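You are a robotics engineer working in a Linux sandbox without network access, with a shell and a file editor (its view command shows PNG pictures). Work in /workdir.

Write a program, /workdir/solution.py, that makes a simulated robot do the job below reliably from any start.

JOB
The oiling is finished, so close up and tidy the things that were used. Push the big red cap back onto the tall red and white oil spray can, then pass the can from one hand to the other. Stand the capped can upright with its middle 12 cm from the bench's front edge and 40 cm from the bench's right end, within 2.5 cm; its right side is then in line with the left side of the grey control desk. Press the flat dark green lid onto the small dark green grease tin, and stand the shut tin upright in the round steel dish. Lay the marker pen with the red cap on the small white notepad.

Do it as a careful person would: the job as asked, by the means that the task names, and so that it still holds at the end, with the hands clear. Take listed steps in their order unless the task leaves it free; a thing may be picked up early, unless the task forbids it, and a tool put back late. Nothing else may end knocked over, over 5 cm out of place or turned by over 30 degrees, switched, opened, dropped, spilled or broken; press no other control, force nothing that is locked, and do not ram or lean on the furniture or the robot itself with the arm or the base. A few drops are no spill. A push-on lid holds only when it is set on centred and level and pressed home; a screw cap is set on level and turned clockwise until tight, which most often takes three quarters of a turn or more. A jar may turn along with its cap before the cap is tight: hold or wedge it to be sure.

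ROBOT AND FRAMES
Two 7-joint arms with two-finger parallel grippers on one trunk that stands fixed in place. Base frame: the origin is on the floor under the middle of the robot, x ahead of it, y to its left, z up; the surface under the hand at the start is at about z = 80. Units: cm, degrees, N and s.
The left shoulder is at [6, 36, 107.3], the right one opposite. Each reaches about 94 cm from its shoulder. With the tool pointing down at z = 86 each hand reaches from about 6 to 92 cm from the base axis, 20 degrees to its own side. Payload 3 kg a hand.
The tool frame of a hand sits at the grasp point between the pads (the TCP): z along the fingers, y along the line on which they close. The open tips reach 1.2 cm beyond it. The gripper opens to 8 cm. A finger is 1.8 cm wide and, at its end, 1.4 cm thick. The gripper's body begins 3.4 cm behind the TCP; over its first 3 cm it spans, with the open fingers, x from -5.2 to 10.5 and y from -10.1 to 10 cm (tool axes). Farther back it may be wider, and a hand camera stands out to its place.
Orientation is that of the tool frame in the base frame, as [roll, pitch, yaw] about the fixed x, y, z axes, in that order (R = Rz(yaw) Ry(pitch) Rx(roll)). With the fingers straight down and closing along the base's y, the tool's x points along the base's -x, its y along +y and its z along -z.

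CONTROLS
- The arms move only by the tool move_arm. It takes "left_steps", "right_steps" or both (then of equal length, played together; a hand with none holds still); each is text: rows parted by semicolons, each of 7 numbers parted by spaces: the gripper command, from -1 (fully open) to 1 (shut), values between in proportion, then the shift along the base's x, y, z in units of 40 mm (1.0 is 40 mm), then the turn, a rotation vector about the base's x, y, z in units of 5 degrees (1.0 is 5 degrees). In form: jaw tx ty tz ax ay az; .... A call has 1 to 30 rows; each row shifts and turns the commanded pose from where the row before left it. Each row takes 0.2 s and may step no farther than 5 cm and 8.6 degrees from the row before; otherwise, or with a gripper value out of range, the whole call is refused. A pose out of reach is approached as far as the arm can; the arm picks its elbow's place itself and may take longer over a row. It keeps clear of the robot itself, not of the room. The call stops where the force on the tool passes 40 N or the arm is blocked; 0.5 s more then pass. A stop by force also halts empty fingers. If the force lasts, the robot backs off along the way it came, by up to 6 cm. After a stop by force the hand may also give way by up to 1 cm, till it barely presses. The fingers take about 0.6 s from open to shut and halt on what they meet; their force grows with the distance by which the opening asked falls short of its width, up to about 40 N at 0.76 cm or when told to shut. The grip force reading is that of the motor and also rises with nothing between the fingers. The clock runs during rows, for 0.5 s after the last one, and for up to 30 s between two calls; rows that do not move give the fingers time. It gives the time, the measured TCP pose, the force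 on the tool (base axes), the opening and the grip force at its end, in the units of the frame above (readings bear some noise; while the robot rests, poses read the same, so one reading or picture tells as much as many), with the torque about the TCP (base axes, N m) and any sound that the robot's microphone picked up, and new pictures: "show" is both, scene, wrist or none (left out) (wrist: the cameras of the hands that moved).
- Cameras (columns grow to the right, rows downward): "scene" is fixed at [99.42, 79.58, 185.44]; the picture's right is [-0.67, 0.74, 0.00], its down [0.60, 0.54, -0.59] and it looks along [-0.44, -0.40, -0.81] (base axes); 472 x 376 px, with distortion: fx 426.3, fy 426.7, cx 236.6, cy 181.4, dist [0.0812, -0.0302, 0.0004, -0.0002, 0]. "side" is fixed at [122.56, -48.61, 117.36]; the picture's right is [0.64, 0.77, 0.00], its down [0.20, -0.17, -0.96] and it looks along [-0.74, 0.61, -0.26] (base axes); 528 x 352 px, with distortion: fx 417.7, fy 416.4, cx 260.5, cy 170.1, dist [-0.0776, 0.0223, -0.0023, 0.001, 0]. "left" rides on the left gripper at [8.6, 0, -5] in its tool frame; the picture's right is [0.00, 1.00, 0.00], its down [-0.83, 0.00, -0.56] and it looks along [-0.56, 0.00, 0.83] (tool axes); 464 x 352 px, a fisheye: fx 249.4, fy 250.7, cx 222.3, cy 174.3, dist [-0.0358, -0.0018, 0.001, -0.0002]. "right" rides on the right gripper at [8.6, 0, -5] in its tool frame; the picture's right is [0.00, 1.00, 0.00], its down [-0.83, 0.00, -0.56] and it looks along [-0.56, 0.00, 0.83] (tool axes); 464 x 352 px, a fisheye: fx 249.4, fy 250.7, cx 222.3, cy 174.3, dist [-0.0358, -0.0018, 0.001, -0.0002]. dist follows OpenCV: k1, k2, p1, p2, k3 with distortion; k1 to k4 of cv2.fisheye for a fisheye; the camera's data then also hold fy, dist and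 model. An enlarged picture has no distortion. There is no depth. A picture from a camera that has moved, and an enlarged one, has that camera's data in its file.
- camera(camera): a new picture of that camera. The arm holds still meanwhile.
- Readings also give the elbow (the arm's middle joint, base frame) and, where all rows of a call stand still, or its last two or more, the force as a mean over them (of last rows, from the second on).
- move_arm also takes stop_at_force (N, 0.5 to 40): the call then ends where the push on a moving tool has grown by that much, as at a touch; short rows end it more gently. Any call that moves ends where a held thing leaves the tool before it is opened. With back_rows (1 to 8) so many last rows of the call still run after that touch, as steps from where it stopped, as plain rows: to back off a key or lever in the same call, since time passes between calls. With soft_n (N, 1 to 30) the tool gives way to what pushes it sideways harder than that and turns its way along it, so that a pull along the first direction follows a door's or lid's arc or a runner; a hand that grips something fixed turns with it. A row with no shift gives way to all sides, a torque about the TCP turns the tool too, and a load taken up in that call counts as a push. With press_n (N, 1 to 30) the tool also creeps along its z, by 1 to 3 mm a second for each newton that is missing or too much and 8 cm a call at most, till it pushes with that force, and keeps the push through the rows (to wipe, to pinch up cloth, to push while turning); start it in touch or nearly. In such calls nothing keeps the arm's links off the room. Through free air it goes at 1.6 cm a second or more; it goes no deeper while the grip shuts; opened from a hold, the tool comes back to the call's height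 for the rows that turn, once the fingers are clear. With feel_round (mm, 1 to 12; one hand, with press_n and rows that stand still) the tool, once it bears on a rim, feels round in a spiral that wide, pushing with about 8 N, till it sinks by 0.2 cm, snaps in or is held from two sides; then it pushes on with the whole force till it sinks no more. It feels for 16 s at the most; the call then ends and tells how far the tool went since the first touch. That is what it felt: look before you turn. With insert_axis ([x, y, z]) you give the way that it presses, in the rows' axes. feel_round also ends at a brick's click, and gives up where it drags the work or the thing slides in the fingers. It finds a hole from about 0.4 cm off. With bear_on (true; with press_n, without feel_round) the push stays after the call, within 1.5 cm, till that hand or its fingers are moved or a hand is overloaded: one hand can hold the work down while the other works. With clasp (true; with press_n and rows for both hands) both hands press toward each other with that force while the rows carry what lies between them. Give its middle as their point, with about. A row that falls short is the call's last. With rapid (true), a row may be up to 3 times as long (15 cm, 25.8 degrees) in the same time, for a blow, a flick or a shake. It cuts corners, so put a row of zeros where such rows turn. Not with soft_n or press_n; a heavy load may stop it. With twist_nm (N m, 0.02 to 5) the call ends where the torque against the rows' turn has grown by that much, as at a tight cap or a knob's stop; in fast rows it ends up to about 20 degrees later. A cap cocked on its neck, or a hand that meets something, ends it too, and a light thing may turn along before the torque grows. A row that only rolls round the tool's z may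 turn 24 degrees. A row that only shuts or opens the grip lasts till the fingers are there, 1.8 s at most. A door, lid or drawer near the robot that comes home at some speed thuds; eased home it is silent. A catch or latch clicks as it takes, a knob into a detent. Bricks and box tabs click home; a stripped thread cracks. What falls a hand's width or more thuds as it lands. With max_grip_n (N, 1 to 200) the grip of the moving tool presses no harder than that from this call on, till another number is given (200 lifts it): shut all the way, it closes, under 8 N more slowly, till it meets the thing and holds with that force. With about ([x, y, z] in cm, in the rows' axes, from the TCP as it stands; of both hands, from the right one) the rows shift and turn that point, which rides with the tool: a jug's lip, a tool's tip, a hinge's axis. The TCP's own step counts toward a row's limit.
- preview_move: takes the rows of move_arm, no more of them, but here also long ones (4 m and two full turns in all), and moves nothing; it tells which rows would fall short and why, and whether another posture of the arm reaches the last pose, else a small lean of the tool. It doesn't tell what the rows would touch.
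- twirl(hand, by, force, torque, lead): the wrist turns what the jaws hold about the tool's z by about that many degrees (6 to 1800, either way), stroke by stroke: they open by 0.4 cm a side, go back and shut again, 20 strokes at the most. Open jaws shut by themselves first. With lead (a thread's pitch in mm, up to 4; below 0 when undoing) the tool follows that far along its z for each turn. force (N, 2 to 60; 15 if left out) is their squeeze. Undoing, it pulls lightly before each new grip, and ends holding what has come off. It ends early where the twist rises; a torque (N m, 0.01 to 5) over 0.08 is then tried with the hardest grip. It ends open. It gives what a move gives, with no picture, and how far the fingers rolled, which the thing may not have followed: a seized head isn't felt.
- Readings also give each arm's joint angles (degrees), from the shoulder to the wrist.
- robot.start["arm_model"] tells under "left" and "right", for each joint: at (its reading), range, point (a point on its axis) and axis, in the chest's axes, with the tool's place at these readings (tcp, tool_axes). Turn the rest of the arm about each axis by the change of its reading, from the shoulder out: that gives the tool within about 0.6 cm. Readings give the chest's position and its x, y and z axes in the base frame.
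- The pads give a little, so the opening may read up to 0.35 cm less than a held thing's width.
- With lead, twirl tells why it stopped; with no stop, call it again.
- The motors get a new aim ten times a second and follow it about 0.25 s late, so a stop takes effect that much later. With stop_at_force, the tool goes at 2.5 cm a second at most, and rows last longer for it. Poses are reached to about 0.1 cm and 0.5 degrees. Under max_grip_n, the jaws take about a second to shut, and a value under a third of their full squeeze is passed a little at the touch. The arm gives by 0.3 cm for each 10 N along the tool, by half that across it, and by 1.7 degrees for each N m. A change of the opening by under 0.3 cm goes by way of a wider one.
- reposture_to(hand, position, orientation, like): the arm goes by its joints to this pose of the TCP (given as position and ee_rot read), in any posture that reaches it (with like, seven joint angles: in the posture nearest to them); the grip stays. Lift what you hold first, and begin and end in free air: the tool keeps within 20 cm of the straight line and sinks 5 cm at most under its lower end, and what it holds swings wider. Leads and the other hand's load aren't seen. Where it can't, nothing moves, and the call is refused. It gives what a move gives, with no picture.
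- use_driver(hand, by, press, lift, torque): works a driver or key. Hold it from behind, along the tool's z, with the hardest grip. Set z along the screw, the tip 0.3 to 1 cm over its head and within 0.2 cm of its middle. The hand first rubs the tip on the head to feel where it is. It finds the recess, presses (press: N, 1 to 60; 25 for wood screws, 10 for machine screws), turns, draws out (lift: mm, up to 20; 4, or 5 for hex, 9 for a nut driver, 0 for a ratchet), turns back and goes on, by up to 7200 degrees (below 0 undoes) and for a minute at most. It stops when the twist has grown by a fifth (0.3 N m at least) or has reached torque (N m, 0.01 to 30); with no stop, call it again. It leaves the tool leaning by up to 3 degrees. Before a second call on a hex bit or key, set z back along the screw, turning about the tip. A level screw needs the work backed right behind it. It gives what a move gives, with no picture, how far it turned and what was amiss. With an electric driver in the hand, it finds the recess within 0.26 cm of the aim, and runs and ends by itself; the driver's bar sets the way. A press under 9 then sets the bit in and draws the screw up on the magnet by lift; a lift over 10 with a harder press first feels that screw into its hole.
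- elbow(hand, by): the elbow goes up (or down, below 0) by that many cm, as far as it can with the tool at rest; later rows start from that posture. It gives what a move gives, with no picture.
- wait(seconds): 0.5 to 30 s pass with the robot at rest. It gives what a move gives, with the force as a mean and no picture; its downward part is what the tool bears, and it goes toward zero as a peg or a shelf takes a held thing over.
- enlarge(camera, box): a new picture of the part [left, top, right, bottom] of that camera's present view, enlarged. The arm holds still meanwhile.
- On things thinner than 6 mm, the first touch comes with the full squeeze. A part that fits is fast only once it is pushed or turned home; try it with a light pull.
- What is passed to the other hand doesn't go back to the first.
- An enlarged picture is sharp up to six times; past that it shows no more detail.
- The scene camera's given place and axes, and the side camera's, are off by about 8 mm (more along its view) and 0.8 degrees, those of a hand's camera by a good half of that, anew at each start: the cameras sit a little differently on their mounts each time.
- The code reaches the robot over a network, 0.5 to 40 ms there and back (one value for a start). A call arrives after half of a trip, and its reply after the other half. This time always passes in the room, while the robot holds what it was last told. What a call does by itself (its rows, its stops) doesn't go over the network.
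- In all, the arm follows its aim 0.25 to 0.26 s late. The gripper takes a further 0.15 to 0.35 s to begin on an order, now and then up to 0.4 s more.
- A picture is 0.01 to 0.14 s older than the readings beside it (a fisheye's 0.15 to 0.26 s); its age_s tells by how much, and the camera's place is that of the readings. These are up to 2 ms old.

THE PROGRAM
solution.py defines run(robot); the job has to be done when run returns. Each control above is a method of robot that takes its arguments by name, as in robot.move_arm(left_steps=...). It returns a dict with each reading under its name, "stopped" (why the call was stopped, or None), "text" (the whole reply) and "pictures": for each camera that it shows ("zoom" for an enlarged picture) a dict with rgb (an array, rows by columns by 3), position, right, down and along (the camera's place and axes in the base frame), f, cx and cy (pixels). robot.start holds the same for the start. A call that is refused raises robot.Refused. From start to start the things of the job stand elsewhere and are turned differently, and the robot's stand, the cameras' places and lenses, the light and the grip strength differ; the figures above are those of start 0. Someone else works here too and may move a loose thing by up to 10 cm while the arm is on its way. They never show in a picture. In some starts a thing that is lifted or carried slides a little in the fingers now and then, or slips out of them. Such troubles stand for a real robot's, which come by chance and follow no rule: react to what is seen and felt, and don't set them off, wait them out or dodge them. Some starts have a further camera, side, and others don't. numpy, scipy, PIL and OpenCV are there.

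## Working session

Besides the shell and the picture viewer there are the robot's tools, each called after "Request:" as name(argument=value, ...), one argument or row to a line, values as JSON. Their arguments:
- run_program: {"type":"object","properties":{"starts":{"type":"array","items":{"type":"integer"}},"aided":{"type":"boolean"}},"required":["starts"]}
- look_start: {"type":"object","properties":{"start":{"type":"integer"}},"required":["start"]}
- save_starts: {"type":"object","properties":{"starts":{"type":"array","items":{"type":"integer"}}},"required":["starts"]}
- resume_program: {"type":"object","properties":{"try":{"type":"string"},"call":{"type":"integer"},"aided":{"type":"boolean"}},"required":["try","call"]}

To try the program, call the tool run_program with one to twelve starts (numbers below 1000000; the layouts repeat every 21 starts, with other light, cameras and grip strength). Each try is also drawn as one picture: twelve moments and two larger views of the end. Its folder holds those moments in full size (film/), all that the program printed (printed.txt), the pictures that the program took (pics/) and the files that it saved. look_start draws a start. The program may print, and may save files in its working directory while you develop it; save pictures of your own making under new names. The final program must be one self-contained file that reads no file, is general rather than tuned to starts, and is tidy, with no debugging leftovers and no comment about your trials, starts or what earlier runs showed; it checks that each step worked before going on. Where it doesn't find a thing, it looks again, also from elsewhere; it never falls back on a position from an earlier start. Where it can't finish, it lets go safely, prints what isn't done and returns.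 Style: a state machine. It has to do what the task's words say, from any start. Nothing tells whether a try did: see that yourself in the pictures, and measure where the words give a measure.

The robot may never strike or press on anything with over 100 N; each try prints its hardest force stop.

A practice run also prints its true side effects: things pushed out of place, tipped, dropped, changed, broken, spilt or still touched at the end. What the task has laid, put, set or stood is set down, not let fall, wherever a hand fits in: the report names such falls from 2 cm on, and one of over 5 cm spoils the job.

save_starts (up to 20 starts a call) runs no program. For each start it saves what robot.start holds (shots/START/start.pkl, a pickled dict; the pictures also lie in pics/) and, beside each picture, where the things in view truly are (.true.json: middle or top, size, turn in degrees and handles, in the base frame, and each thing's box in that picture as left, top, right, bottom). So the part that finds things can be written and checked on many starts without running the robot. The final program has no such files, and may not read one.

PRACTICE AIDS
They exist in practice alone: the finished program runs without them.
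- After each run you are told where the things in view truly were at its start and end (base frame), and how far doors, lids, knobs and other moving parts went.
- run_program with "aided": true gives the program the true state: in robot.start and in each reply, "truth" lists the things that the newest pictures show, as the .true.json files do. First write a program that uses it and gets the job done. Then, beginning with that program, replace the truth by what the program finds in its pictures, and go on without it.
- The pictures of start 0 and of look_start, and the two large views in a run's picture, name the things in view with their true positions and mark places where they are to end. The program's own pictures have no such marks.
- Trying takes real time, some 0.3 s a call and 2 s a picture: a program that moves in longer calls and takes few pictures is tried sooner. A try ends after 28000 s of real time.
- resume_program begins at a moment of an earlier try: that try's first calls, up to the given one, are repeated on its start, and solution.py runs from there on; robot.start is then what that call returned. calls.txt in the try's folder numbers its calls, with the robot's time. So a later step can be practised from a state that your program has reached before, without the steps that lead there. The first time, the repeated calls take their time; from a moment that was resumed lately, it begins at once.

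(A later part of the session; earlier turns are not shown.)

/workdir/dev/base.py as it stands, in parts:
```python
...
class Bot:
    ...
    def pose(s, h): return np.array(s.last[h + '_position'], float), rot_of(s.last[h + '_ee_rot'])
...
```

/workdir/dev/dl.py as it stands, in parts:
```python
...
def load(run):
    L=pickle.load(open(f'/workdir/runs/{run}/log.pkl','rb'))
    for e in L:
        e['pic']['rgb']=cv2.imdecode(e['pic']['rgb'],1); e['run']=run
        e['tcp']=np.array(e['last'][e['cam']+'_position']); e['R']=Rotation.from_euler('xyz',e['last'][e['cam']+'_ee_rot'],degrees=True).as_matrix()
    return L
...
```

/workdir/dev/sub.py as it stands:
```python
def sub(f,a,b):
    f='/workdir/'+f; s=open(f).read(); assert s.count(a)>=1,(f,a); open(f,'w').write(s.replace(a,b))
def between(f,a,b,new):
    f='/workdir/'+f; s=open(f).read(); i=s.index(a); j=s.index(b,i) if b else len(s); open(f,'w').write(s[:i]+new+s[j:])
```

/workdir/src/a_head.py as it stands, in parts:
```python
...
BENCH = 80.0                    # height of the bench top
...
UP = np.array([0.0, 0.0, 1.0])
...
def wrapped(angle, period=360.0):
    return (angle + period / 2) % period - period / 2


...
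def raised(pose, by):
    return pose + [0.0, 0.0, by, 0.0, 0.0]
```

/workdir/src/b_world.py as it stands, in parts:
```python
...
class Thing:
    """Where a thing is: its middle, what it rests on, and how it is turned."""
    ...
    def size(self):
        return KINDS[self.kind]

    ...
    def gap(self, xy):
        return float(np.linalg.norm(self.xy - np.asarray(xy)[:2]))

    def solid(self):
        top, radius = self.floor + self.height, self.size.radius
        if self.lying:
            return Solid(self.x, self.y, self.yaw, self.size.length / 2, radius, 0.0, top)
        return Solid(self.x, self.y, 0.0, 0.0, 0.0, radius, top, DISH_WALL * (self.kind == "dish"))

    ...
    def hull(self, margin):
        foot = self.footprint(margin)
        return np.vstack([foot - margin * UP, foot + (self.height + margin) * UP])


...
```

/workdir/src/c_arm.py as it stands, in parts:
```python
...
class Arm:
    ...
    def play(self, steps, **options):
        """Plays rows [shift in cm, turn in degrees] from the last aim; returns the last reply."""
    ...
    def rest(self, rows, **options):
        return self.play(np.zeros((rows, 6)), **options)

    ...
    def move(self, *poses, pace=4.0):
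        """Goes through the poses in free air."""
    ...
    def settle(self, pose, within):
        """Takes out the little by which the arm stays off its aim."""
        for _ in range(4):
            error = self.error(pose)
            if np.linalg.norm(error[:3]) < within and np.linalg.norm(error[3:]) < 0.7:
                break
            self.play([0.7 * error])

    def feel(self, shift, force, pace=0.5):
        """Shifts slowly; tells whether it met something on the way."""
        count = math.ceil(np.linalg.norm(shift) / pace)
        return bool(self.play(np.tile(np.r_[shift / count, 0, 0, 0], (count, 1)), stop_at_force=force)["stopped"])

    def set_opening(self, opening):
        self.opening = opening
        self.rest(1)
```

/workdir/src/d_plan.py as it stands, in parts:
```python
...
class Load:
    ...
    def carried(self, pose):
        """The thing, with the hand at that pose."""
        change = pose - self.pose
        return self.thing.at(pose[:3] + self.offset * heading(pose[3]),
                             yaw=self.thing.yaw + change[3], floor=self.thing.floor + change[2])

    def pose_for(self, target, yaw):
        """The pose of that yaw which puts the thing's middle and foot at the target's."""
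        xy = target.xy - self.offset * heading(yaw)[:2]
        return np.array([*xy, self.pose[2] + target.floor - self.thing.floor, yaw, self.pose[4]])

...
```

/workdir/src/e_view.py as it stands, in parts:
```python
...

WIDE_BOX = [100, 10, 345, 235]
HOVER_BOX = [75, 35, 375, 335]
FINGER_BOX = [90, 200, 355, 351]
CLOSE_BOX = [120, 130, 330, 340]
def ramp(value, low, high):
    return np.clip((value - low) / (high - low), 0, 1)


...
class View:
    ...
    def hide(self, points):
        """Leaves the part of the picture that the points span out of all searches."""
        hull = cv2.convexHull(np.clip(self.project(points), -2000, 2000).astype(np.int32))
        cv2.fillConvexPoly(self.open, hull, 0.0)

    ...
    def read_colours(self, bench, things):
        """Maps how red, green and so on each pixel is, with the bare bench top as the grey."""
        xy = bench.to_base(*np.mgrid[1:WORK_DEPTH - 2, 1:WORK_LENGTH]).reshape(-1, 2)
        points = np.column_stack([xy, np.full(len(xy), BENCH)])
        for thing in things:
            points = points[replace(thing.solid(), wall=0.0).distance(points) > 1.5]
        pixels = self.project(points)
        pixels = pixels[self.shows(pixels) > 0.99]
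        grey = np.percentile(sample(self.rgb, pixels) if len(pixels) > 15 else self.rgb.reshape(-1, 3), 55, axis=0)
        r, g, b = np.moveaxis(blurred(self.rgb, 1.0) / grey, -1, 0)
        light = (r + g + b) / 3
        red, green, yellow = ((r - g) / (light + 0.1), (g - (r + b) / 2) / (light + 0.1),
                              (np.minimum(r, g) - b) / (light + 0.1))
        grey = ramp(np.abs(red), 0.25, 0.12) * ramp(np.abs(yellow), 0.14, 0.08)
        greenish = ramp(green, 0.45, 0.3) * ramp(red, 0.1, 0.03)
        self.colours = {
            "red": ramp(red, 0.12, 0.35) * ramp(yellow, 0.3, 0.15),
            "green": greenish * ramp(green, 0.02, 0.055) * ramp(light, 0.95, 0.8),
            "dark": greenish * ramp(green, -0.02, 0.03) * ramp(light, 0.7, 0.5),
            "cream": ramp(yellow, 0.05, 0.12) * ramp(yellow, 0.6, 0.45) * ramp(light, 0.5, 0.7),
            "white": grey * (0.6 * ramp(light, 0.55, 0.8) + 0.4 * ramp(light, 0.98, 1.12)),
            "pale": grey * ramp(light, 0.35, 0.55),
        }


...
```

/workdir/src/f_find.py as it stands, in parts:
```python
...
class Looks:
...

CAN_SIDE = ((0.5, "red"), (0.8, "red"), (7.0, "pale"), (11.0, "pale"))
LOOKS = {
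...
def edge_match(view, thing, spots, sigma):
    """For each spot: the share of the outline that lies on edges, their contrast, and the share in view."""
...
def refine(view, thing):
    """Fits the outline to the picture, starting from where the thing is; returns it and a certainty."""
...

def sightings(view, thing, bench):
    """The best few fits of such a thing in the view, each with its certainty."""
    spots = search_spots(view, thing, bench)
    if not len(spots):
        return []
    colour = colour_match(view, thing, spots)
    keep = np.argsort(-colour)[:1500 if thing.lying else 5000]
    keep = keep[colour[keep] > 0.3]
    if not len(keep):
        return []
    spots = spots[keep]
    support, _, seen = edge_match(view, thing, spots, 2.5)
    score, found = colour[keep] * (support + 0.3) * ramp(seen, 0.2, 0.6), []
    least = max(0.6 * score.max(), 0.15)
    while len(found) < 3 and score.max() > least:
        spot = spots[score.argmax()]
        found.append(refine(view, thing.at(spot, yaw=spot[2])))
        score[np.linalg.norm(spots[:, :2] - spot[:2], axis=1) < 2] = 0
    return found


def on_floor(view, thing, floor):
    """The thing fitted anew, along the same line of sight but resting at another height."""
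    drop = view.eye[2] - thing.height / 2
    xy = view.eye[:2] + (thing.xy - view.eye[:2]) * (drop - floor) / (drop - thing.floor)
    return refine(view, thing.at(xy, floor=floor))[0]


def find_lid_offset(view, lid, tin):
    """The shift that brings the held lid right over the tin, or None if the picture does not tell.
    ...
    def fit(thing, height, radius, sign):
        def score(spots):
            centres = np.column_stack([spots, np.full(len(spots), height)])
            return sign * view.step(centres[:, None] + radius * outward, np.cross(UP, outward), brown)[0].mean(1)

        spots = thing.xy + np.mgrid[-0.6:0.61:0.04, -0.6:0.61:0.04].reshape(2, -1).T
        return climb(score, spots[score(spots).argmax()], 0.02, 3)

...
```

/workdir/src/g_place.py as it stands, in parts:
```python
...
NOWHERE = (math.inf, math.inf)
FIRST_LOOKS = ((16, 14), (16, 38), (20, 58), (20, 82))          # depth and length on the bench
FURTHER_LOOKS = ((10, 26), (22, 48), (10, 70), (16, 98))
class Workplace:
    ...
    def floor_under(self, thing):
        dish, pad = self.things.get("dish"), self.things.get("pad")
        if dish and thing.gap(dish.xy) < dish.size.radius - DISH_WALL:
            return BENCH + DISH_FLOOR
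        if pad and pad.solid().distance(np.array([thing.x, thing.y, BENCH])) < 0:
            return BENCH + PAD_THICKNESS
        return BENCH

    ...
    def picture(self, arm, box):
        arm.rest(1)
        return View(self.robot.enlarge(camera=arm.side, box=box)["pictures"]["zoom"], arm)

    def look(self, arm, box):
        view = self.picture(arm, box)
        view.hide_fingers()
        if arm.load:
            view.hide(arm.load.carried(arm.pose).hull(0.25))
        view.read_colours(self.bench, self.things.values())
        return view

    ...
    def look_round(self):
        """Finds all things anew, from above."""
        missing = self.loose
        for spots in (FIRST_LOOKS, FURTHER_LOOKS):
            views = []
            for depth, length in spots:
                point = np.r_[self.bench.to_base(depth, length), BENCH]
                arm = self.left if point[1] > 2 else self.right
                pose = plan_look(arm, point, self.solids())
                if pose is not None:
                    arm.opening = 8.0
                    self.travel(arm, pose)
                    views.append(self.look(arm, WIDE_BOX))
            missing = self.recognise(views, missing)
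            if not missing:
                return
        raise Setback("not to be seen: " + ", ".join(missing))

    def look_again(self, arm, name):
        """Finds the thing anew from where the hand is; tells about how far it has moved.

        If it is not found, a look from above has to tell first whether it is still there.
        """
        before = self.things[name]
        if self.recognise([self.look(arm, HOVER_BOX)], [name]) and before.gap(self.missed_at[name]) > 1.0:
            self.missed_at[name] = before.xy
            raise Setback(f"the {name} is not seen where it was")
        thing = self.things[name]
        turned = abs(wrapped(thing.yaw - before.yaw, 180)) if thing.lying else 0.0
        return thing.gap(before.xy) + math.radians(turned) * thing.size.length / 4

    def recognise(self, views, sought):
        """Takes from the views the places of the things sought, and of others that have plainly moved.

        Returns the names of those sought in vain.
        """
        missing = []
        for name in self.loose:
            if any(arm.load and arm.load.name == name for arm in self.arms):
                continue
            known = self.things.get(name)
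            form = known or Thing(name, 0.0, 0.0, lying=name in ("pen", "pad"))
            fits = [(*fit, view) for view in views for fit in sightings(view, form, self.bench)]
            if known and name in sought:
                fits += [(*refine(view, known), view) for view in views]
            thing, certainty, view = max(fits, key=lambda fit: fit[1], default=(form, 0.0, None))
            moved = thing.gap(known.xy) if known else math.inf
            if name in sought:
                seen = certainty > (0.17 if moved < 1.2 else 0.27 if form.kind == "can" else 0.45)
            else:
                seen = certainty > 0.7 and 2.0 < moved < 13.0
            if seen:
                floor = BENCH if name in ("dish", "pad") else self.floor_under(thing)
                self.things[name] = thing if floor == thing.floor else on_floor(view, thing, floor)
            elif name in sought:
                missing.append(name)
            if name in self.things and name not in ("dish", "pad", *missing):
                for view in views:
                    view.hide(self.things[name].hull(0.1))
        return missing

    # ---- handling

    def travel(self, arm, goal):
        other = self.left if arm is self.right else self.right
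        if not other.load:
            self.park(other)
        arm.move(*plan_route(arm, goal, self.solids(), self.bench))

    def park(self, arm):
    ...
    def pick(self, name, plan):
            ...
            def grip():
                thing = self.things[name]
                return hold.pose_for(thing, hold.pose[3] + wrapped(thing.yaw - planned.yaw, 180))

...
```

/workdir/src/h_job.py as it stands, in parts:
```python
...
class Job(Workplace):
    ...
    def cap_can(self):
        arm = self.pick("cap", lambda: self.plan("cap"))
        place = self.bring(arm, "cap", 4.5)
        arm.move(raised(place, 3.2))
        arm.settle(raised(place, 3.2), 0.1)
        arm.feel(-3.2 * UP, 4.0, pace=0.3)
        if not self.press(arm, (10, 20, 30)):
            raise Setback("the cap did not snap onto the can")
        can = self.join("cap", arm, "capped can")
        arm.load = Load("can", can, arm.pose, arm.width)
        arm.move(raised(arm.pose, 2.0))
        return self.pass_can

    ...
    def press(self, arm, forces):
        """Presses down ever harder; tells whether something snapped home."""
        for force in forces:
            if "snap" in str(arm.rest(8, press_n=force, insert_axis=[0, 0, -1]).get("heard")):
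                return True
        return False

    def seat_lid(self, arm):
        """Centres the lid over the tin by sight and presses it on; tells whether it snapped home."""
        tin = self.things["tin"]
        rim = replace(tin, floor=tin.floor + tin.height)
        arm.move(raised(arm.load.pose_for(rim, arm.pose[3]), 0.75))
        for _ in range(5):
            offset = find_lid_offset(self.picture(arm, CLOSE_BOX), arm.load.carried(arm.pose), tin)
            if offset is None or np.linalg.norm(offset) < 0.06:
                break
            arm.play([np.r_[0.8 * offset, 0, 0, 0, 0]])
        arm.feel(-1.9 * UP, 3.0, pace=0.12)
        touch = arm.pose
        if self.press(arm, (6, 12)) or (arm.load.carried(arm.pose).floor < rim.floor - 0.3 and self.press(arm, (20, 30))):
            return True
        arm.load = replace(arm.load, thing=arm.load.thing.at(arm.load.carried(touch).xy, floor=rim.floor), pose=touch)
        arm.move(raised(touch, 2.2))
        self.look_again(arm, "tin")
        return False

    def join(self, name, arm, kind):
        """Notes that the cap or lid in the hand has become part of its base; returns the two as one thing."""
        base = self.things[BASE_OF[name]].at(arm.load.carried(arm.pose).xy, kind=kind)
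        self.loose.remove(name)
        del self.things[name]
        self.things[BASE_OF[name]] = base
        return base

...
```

View /workdir/dev/a.png

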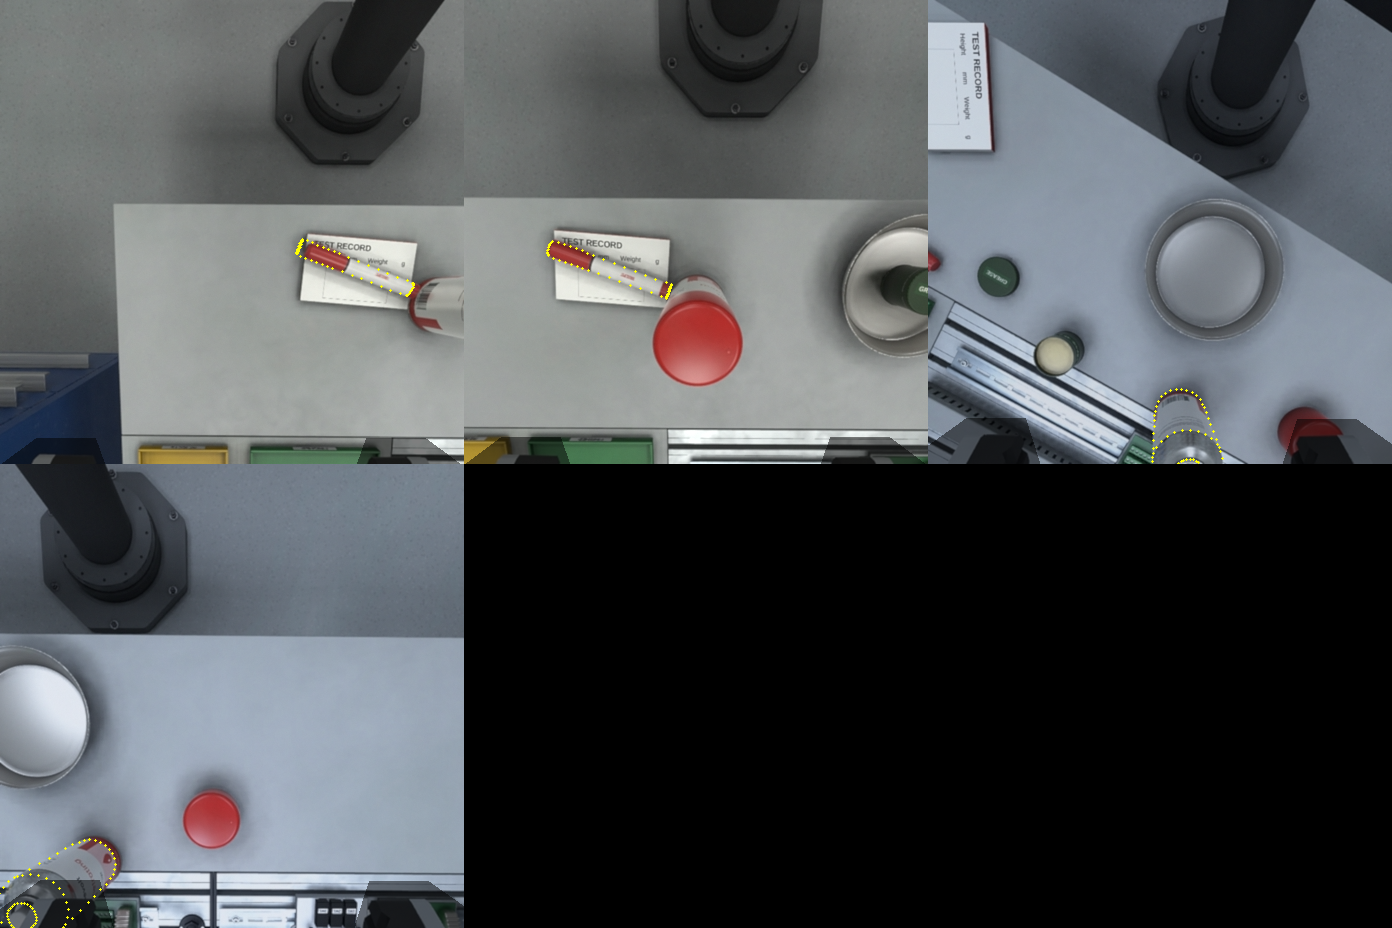

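```bash
cd /workdir && python3 - <<'E'
import sys; sys.path.insert(0,'dev')
from sub import *
sub('src/b_world.py','''    def solid(self):''','''    def turn_from(self, other):
        """By how much it lies turned against the other, whichever way round."""
        return wrapped(self.yaw - other.yaw, 180) if self.lying else 0.0

    def solid(self):''')
sub('src/e_view.py','WIDE_BOX = [100, 10, 345, 235]\nHOVER_BOX = [75, 35, 375, 335]\n','WIDE_BOX = [75, 25, 375, 325]\n')
sub('src/e_view.py','''        self.colours = {
            "red": ramp(red, 0.12, 0.35) * ramp(yellow, 0.3, 0.15),''','''        reddish = ramp(red, 0.12, 0.35) * ramp(yellow, 0.3, 0.15)
        self.colours = {
            "red": reddish,
            "red band": cv2.dilate(reddish, np.ones((5, 5))),''')
sub('src/f_find.py','CAN_SIDE = ((0.5, "red"), (0.8, "red"), (7.0','CAN_SIDE = ((0.7, "red band"), (7.0')
sub('src/f_find.py','''def sightings(''','''def is_gone(view, thing):
    """Whether the view shows the thing's place, but no such thing there."""
    _, _, seen = edge_match(view, thing, np.array([[thing.x, thing.y, thing.yaw]]), 0.8)
    return seen[0] > 0.7 and refine(view, thing)[1] < 0.2


def sightings(''')
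sub('src/g_place.py','def look(self, arm, box):\n        view = self.picture(arm, box)','def look(self, arm):\n        view = self.picture(arm, WIDE_BOX)')
sub('src/g_place.py','self.look(arm, WIDE_BOX)','self.look(arm)')
sub('src/g_place.py','self.look(arm, HOVER_BOX)','self.look(arm)')
sub('src/g_place.py','''        turned = abs(wrapped(thing.yaw - before.yaw, 180)) if thing.lying else 0.0
        return thing.gap(before.xy) + math.radians(turned) * thing.size.length / 4''','''        return thing.gap(before.xy) + abs(math.radians(thing.turn_from(before))) * thing.size.length / 4''')
sub('src/g_place.py','hold.pose[3] + wrapped(thing.yaw - planned.yaw, 180))','hold.pose[3] + thing.turn_from(planned))')
between('src/g_place.py','    def recognise','    # ---- handling','''    def recognise(self, views, sought):
        """Takes from the views the places of the things sought, and of others that have plainly moved.

        Returns the names of those sought in vain.
        """
        missing = []
        for name in self.loose:
            if any(arm.load and arm.load.name == name for arm in self.arms):
                continue
            if name in sought or any(is_gone(view, self.things[name]) for view in views if name in self.things):
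                thing = self.find(views, name)
                if thing:
                    self.things[name] = thing
                elif name in sought:
                    missing.append(name)
            if name in self.things and name not in ("dish", "pad", *missing):
                for view in views:
                    view.hide(self.things[name].hull(0.1))
        return missing

    def find(self, views, name):
        """The thing as the view that shows it best has it, or None."""
        known = self.things.get(name)
        form = known or Thing(name, 0.0, 0.0, lying=name in ("pen", "pad"))
        fits = [(*fit, view) for view in views for fit in sightings(view, form, self.bench)]
        fits += [(*refine(view, known), view) for view in views if known]
        thing, certainty, view = max(fits, key=lambda fit: fit[1], default=(form, 0.0, None))
        if certainty < (0.2 if known and thing.gap(known.xy) < 1.2 else 0.33 if form.kind == "can" else 0.45):
            return None
        floor = BENCH if name in ("dish", "pad") else self.floor_under(thing)
        return thing if floor == thing.floor else on_floor(view, thing, floor)

''')
sub('src/c_arm.py','''    def set_opening''','''    def creep(self, pose, pace, force):
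        """Sinks to the pose in short steps, steering onto the plumb line through it, till it meets that force."""
        self.rest(2)
        idle = self.force[2]
        for _ in range(math.ceil((self.position[2] - pose[2]) / pace) + 3):
            error = self.error(pose)
            if self.force[2] > idle + force or error[2] > -0.1:
                break
            self.play([np.r_[0.8 * error[:2], -pace, 0, 0, 0]])

    def set_opening''')
between('src/h_job.py','    def seat_lid','    def join','''    def seat_lid(self, arm):
        """Centres the lid over the tin by sight and presses it on; tells whether it snapped home."""
        tin = self.things["tin"]
        rim = tin.floor + tin.height
        place = arm.load.pose_for(replace(tin, floor=rim), arm.pose[3])
        arm.move(raised(place, 1.0))
        offset = find_lid_offset(self.picture(arm, CLOSE_BOX), arm.load.carried(arm.pose), tin)
        if offset is not None:
            place[:2] = arm.position[:2] + offset
        arm.creep(raised(place, -0.9), 0.16, 2.5)
        touch = arm.pose
        if self.press(arm, (6, 12)) or (arm.position[2] < place[2] - 0.3 and self.press(arm, (20, 30))):
            return True
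        arm.load = replace(arm.load, thing=replace(arm.load.carried(touch), floor=rim), pose=touch)
        arm.move(raised(touch, 2.2))
        self.look_again(arm, "tin")
        return False

''')
sub('src/h_job.py','''        arm.move(raised(place, 3.2))
        arm.settle(raised(place, 3.2), 0.1)
        arm.feel(-3.2 * UP, 4.0, pace=0.3)
''','''        arm.move(raised(place, 3.3))
        arm.creep(raised(place, -0.3), 0.35, 3.0)
''')
sub('src/g_place.py','FIRST_LOOKS = ((16, 14), (16, 38), (20, 58), (20, 82))','FIRST_LOOKS = ((14, 14), (14, 38), (18, 58), (18, 82))')
E
grep -n "def plan_route" -A22 src/d_plan.py
```

```text
135:def plan_route(arm, goal, solids, bench):
136-    """Up, across and down to the goal, clear of everything; a load goes low and stays over the bench."""
137-    start, way = arm.pose, goal - arm.pose
138-    near = np.linalg.norm(way[:2]) < 3 and np.abs(way[3:]).max() < 10
139-    lowest = max(start[2], goal[2], 0 if arm.load or near else BENCH + 21)
140-    heights = lowest + np.arange(0.0, 27.0, 2.0)
141-    bends = np.array([0.0, 5, -5, 10, -10, 16, -16] if arm.load and not near else [0.0])
142-    middles = start + way / 2 + bends[:, None] * np.r_[np.cross(UP, unit(way[:3] * [1, 1, 0])), 0, 0]
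143-    legs = np.concatenate([np.linspace(start, middles, 12), np.linspace(middles, goal, 12)]).transpose(1, 0, 2)
144-    legs = np.repeat(legs[:, None], len(heights), 1)
145-    legs[..., 2] = heights[:, None]
146-    room, slack = arm.survey(legs, solids, max(arm.opening, arm.width), arm.load and arm.load.underside())
147-    wanted = np.minimum(2.5, np.linspace(room[0, 0, 0], room[0, 0, -1], 24).clip(0.5) + np.hanning(24) * 6)
148-    merit = np.minimum((room - wanted).min(2), 0) - 0.01 * heights
149-    strays = (bench.to_bench(middles)[0] < 5)[:, None] | (slack.min(2) < 3)
150-    merit[1:] -= (0.003 * np.abs(bends)[:, None] + 10 * strays)[1:]
151-    bend, height = np.unravel_index(merit.argmax(), merit.shape)
152-    return [*legs[bend, height, [0, 11, -1] if bend else [0, -1]], goal]
153-
154-
```

```bash
cd /workdir && ls && wc -l src/*.py && cat build.sh && cat src/a_head.py src/b_world.py
```

```text
build.sh
dev
pics
runs
shots
solution.py
src
start0
   51 src/a_head.py
  128 src/b_world.py
  207 src/c_arm.py
  154 src/d_plan.py
  141 src/e_view.py
  220 src/f_find.py
  205 src/g_place.py
  294 src/h_job.py
 1400 total
#!/bin/bash
cd /workdir; cat src/*.py $1 > solution.py; python3 -c "import ast;ast.parse(open('solution.py').read())"
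"""Caps the oil can, passes it on and stands it; shuts the grease tin and
stands it in the dish; lays the marker pen on the notepad.

Lengths are in cm, angles in degrees, forces in N.  A pose of a hand is
[x, y, z, yaw, pitch]: at yaw 0 and pitch 0 the fingers point down and close
along the base's y; pitch turns the hand about the closing line, which thus
always stays level.
"""
import math
from dataclasses import dataclass, replace

import cv2
import numpy as np
from scipy.optimize import least_squares
from scipy.spatial.transform import Rotation

BENCH = 80.0                    # height of the bench top
CAN_PLACE = (12.0, 40.0)        # from the bench's front edge and right end
WORK_DEPTH = 28.0               # the equipment begins this far from the front edge
WORK_LENGTH = 105.0
UP = np.array([0.0, 0.0, 1.0])
CAMERA_PLACE = np.array([8.6, 0.0, -5.03])      # in the tool frame
CAMERA_LOOK = np.array([-0.562, 0.0, 0.827])


class Setback(Exception):
    """A step did not work; the job goes on from a new look at the bench."""


def heading(yaw):
    """The level unit vector of that yaw."""
    return np.array([math.cos(math.radians(yaw)), math.sin(math.radians(yaw)), 0.0])


def wrapped(angle, period=360.0):
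    return (angle + period / 2) % period - period / 2


def unit(v):
    return v / (np.linalg.norm(v, axis=-1, keepdims=True) + 1e-12)


def tool_axes(poses):
    turn = Rotation.from_euler("yz", np.asarray(poses)[..., [4, 3]], degrees=True)
    return turn.as_matrix() @ np.diag([-1.0, 1.0, -1.0])


def raised(pose, by):
    return pose + [0.0, 0.0, by, 0.0, 0.0]


# --------------------------------------------------------------- the things

@dataclass(frozen=True)
class Solid:
    """An upright prism whose plan is a rectangle with a rounded border; with a wall, it is hollow."""
    x: float
    y: float
    yaw: float
    half_length: float
    half_width: float
    border: float
    top: float
    wall: float = 0.0

    def distance(self, points):
        c, s, _ = heading(self.yaw)
        dx, dy = points[..., 0] - self.x, points[..., 1] - self.y
        u = np.abs(c * dx + s * dy) - self.half_length
        v = np.abs(c * dy - s * dx) - self.half_width
        aside = outside(u, v) - self.border
        if self.wall:
            aside = np.maximum(aside, -aside - self.wall)
        return outside(aside, points[..., 2] - self.top)


def outside(a, b):
    """Signed distance from the quadrant a < 0, b < 0."""
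    return np.hypot(np.maximum(a, 0), np.maximum(b, 0)) + np.minimum(np.maximum(a, b), 0)


@dataclass(frozen=True)
class Kind:
    radius: float
    length: float               # along its axis
    grip: float = 0.0           # height of the TCP over the bench when it is picked up


KINDS = {
    "can": Kind(3.3, 16.2), "capped can": Kind(3.3, 17.6, 16.0), "cap": Kind(3.3, 4.55, 3.0),
    "tin": Kind(2.25, 5.0, 3.4), "shut tin": Kind(2.35, 5.25, 3.2), "lid": Kind(2.35, 0.9, 1.38),
    "pen": Kind(0.9, 13.5, 1.55), "dish": Kind(7.5, 4.2), "pad": Kind(3.8, 12.7),
}
PAD_THICKNESS = 0.8
DISH_FLOOR = 1.4
DISH_WALL = 2.0


@dataclass(frozen=True)
class Thing:
    """Where a thing is: its middle, what it rests on, and how it is turned."""
    kind: str
    x: float
    y: float
    yaw: float = 0.0
    lying: bool = False
    floor: float = BENCH

    @property
    def size(self):
        return KINDS[self.kind]

    @property
    def xy(self):
        return np.array([self.x, self.y])

    @property
    def height(self):
        if self.kind == "pad":
            return PAD_THICKNESS
        return 2 * self.size.radius if self.lying else self.size.length

    def at(self, xy, **changes):
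        return replace(self, x=float(xy[0]), y=float(xy[1]), **changes)

    def gap(self, xy):
        return float(np.linalg.norm(self.xy - np.asarray(xy)[:2]))

    def turn_from(self, other):
        """By how much it lies turned against the other, whichever way round."""
        return wrapped(self.yaw - other.yaw, 180) if self.lying else 0.0

    def solid(self):
        top, radius = self.floor + self.height, self.size.radius
        if self.lying:
            return Solid(self.x, self.y, self.yaw, self.size.length / 2, radius, 0.0, top)
        return Solid(self.x, self.y, 0.0, 0.0, 0.0, radius, top, DISH_WALL * (self.kind == "dish"))

    def footprint(self, margin=0.0):
        """Points round its foot."""
        solid = self.solid()
        along, across = heading(solid.yaw), heading(solid.yaw + 90)
        turn = np.linspace(0, 2 * np.pi, 24, endpoint=False)[:, None]
        c, s = np.cos(turn), np.sin(turn)
        u = np.clip(1.42 * c, -1, 1) * solid.half_length + c * (solid.border + margin)
        v = np.clip(1.42 * s, -1, 1) * solid.half_width + s * (solid.border + margin)
        return np.array([self.x, self.y, self.floor]) + u * along + v * across

    def hull(self, margin):
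        foot = self.footprint(margin)
        return np.vstack([foot - margin * UP, foot + (self.height + margin) * UP])


@dataclass(frozen=True)
class Bench:
    """The front right corner of the bench, and the way that leads inward from its front edge."""
    x: float
    y: float
    yaw: float

    def to_base(self, depth, length):
        return (np.array([self.x, self.y]) + np.multiply.outer(depth, heading(self.yaw)[:2])
                + np.multiply.outer(length, heading(self.yaw + 90)[:2]))

    def to_bench(self, xy):
        offset = np.asarray(xy)[..., :2] - [self.x, self.y]
        return offset @ heading(self.yaw)[:2], offset @ heading(self.yaw + 90)[:2]

    def block(self, depths, lengths, height):
        x, y = self.to_base(np.mean(depths), np.mean(lengths))
        return Solid(x, y, self.yaw, np.ptp(depths) / 2, np.ptp(lengths) / 2, 0.0, BENCH + height)

    def equipment(self):
        """Bounds of the trays, terminals, cables and machines behind the work area."""
        return [self.block((29.5, 80), (-5, 45), 3.3), self.block((31, 80), (45, 160), 5.2),
                self.block((33, 80), (66, 86), 8.5), self.block((37, 80), (34, 160), 8.0),
                self.block((42, 80), (-5, 160), 34.0)]
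```

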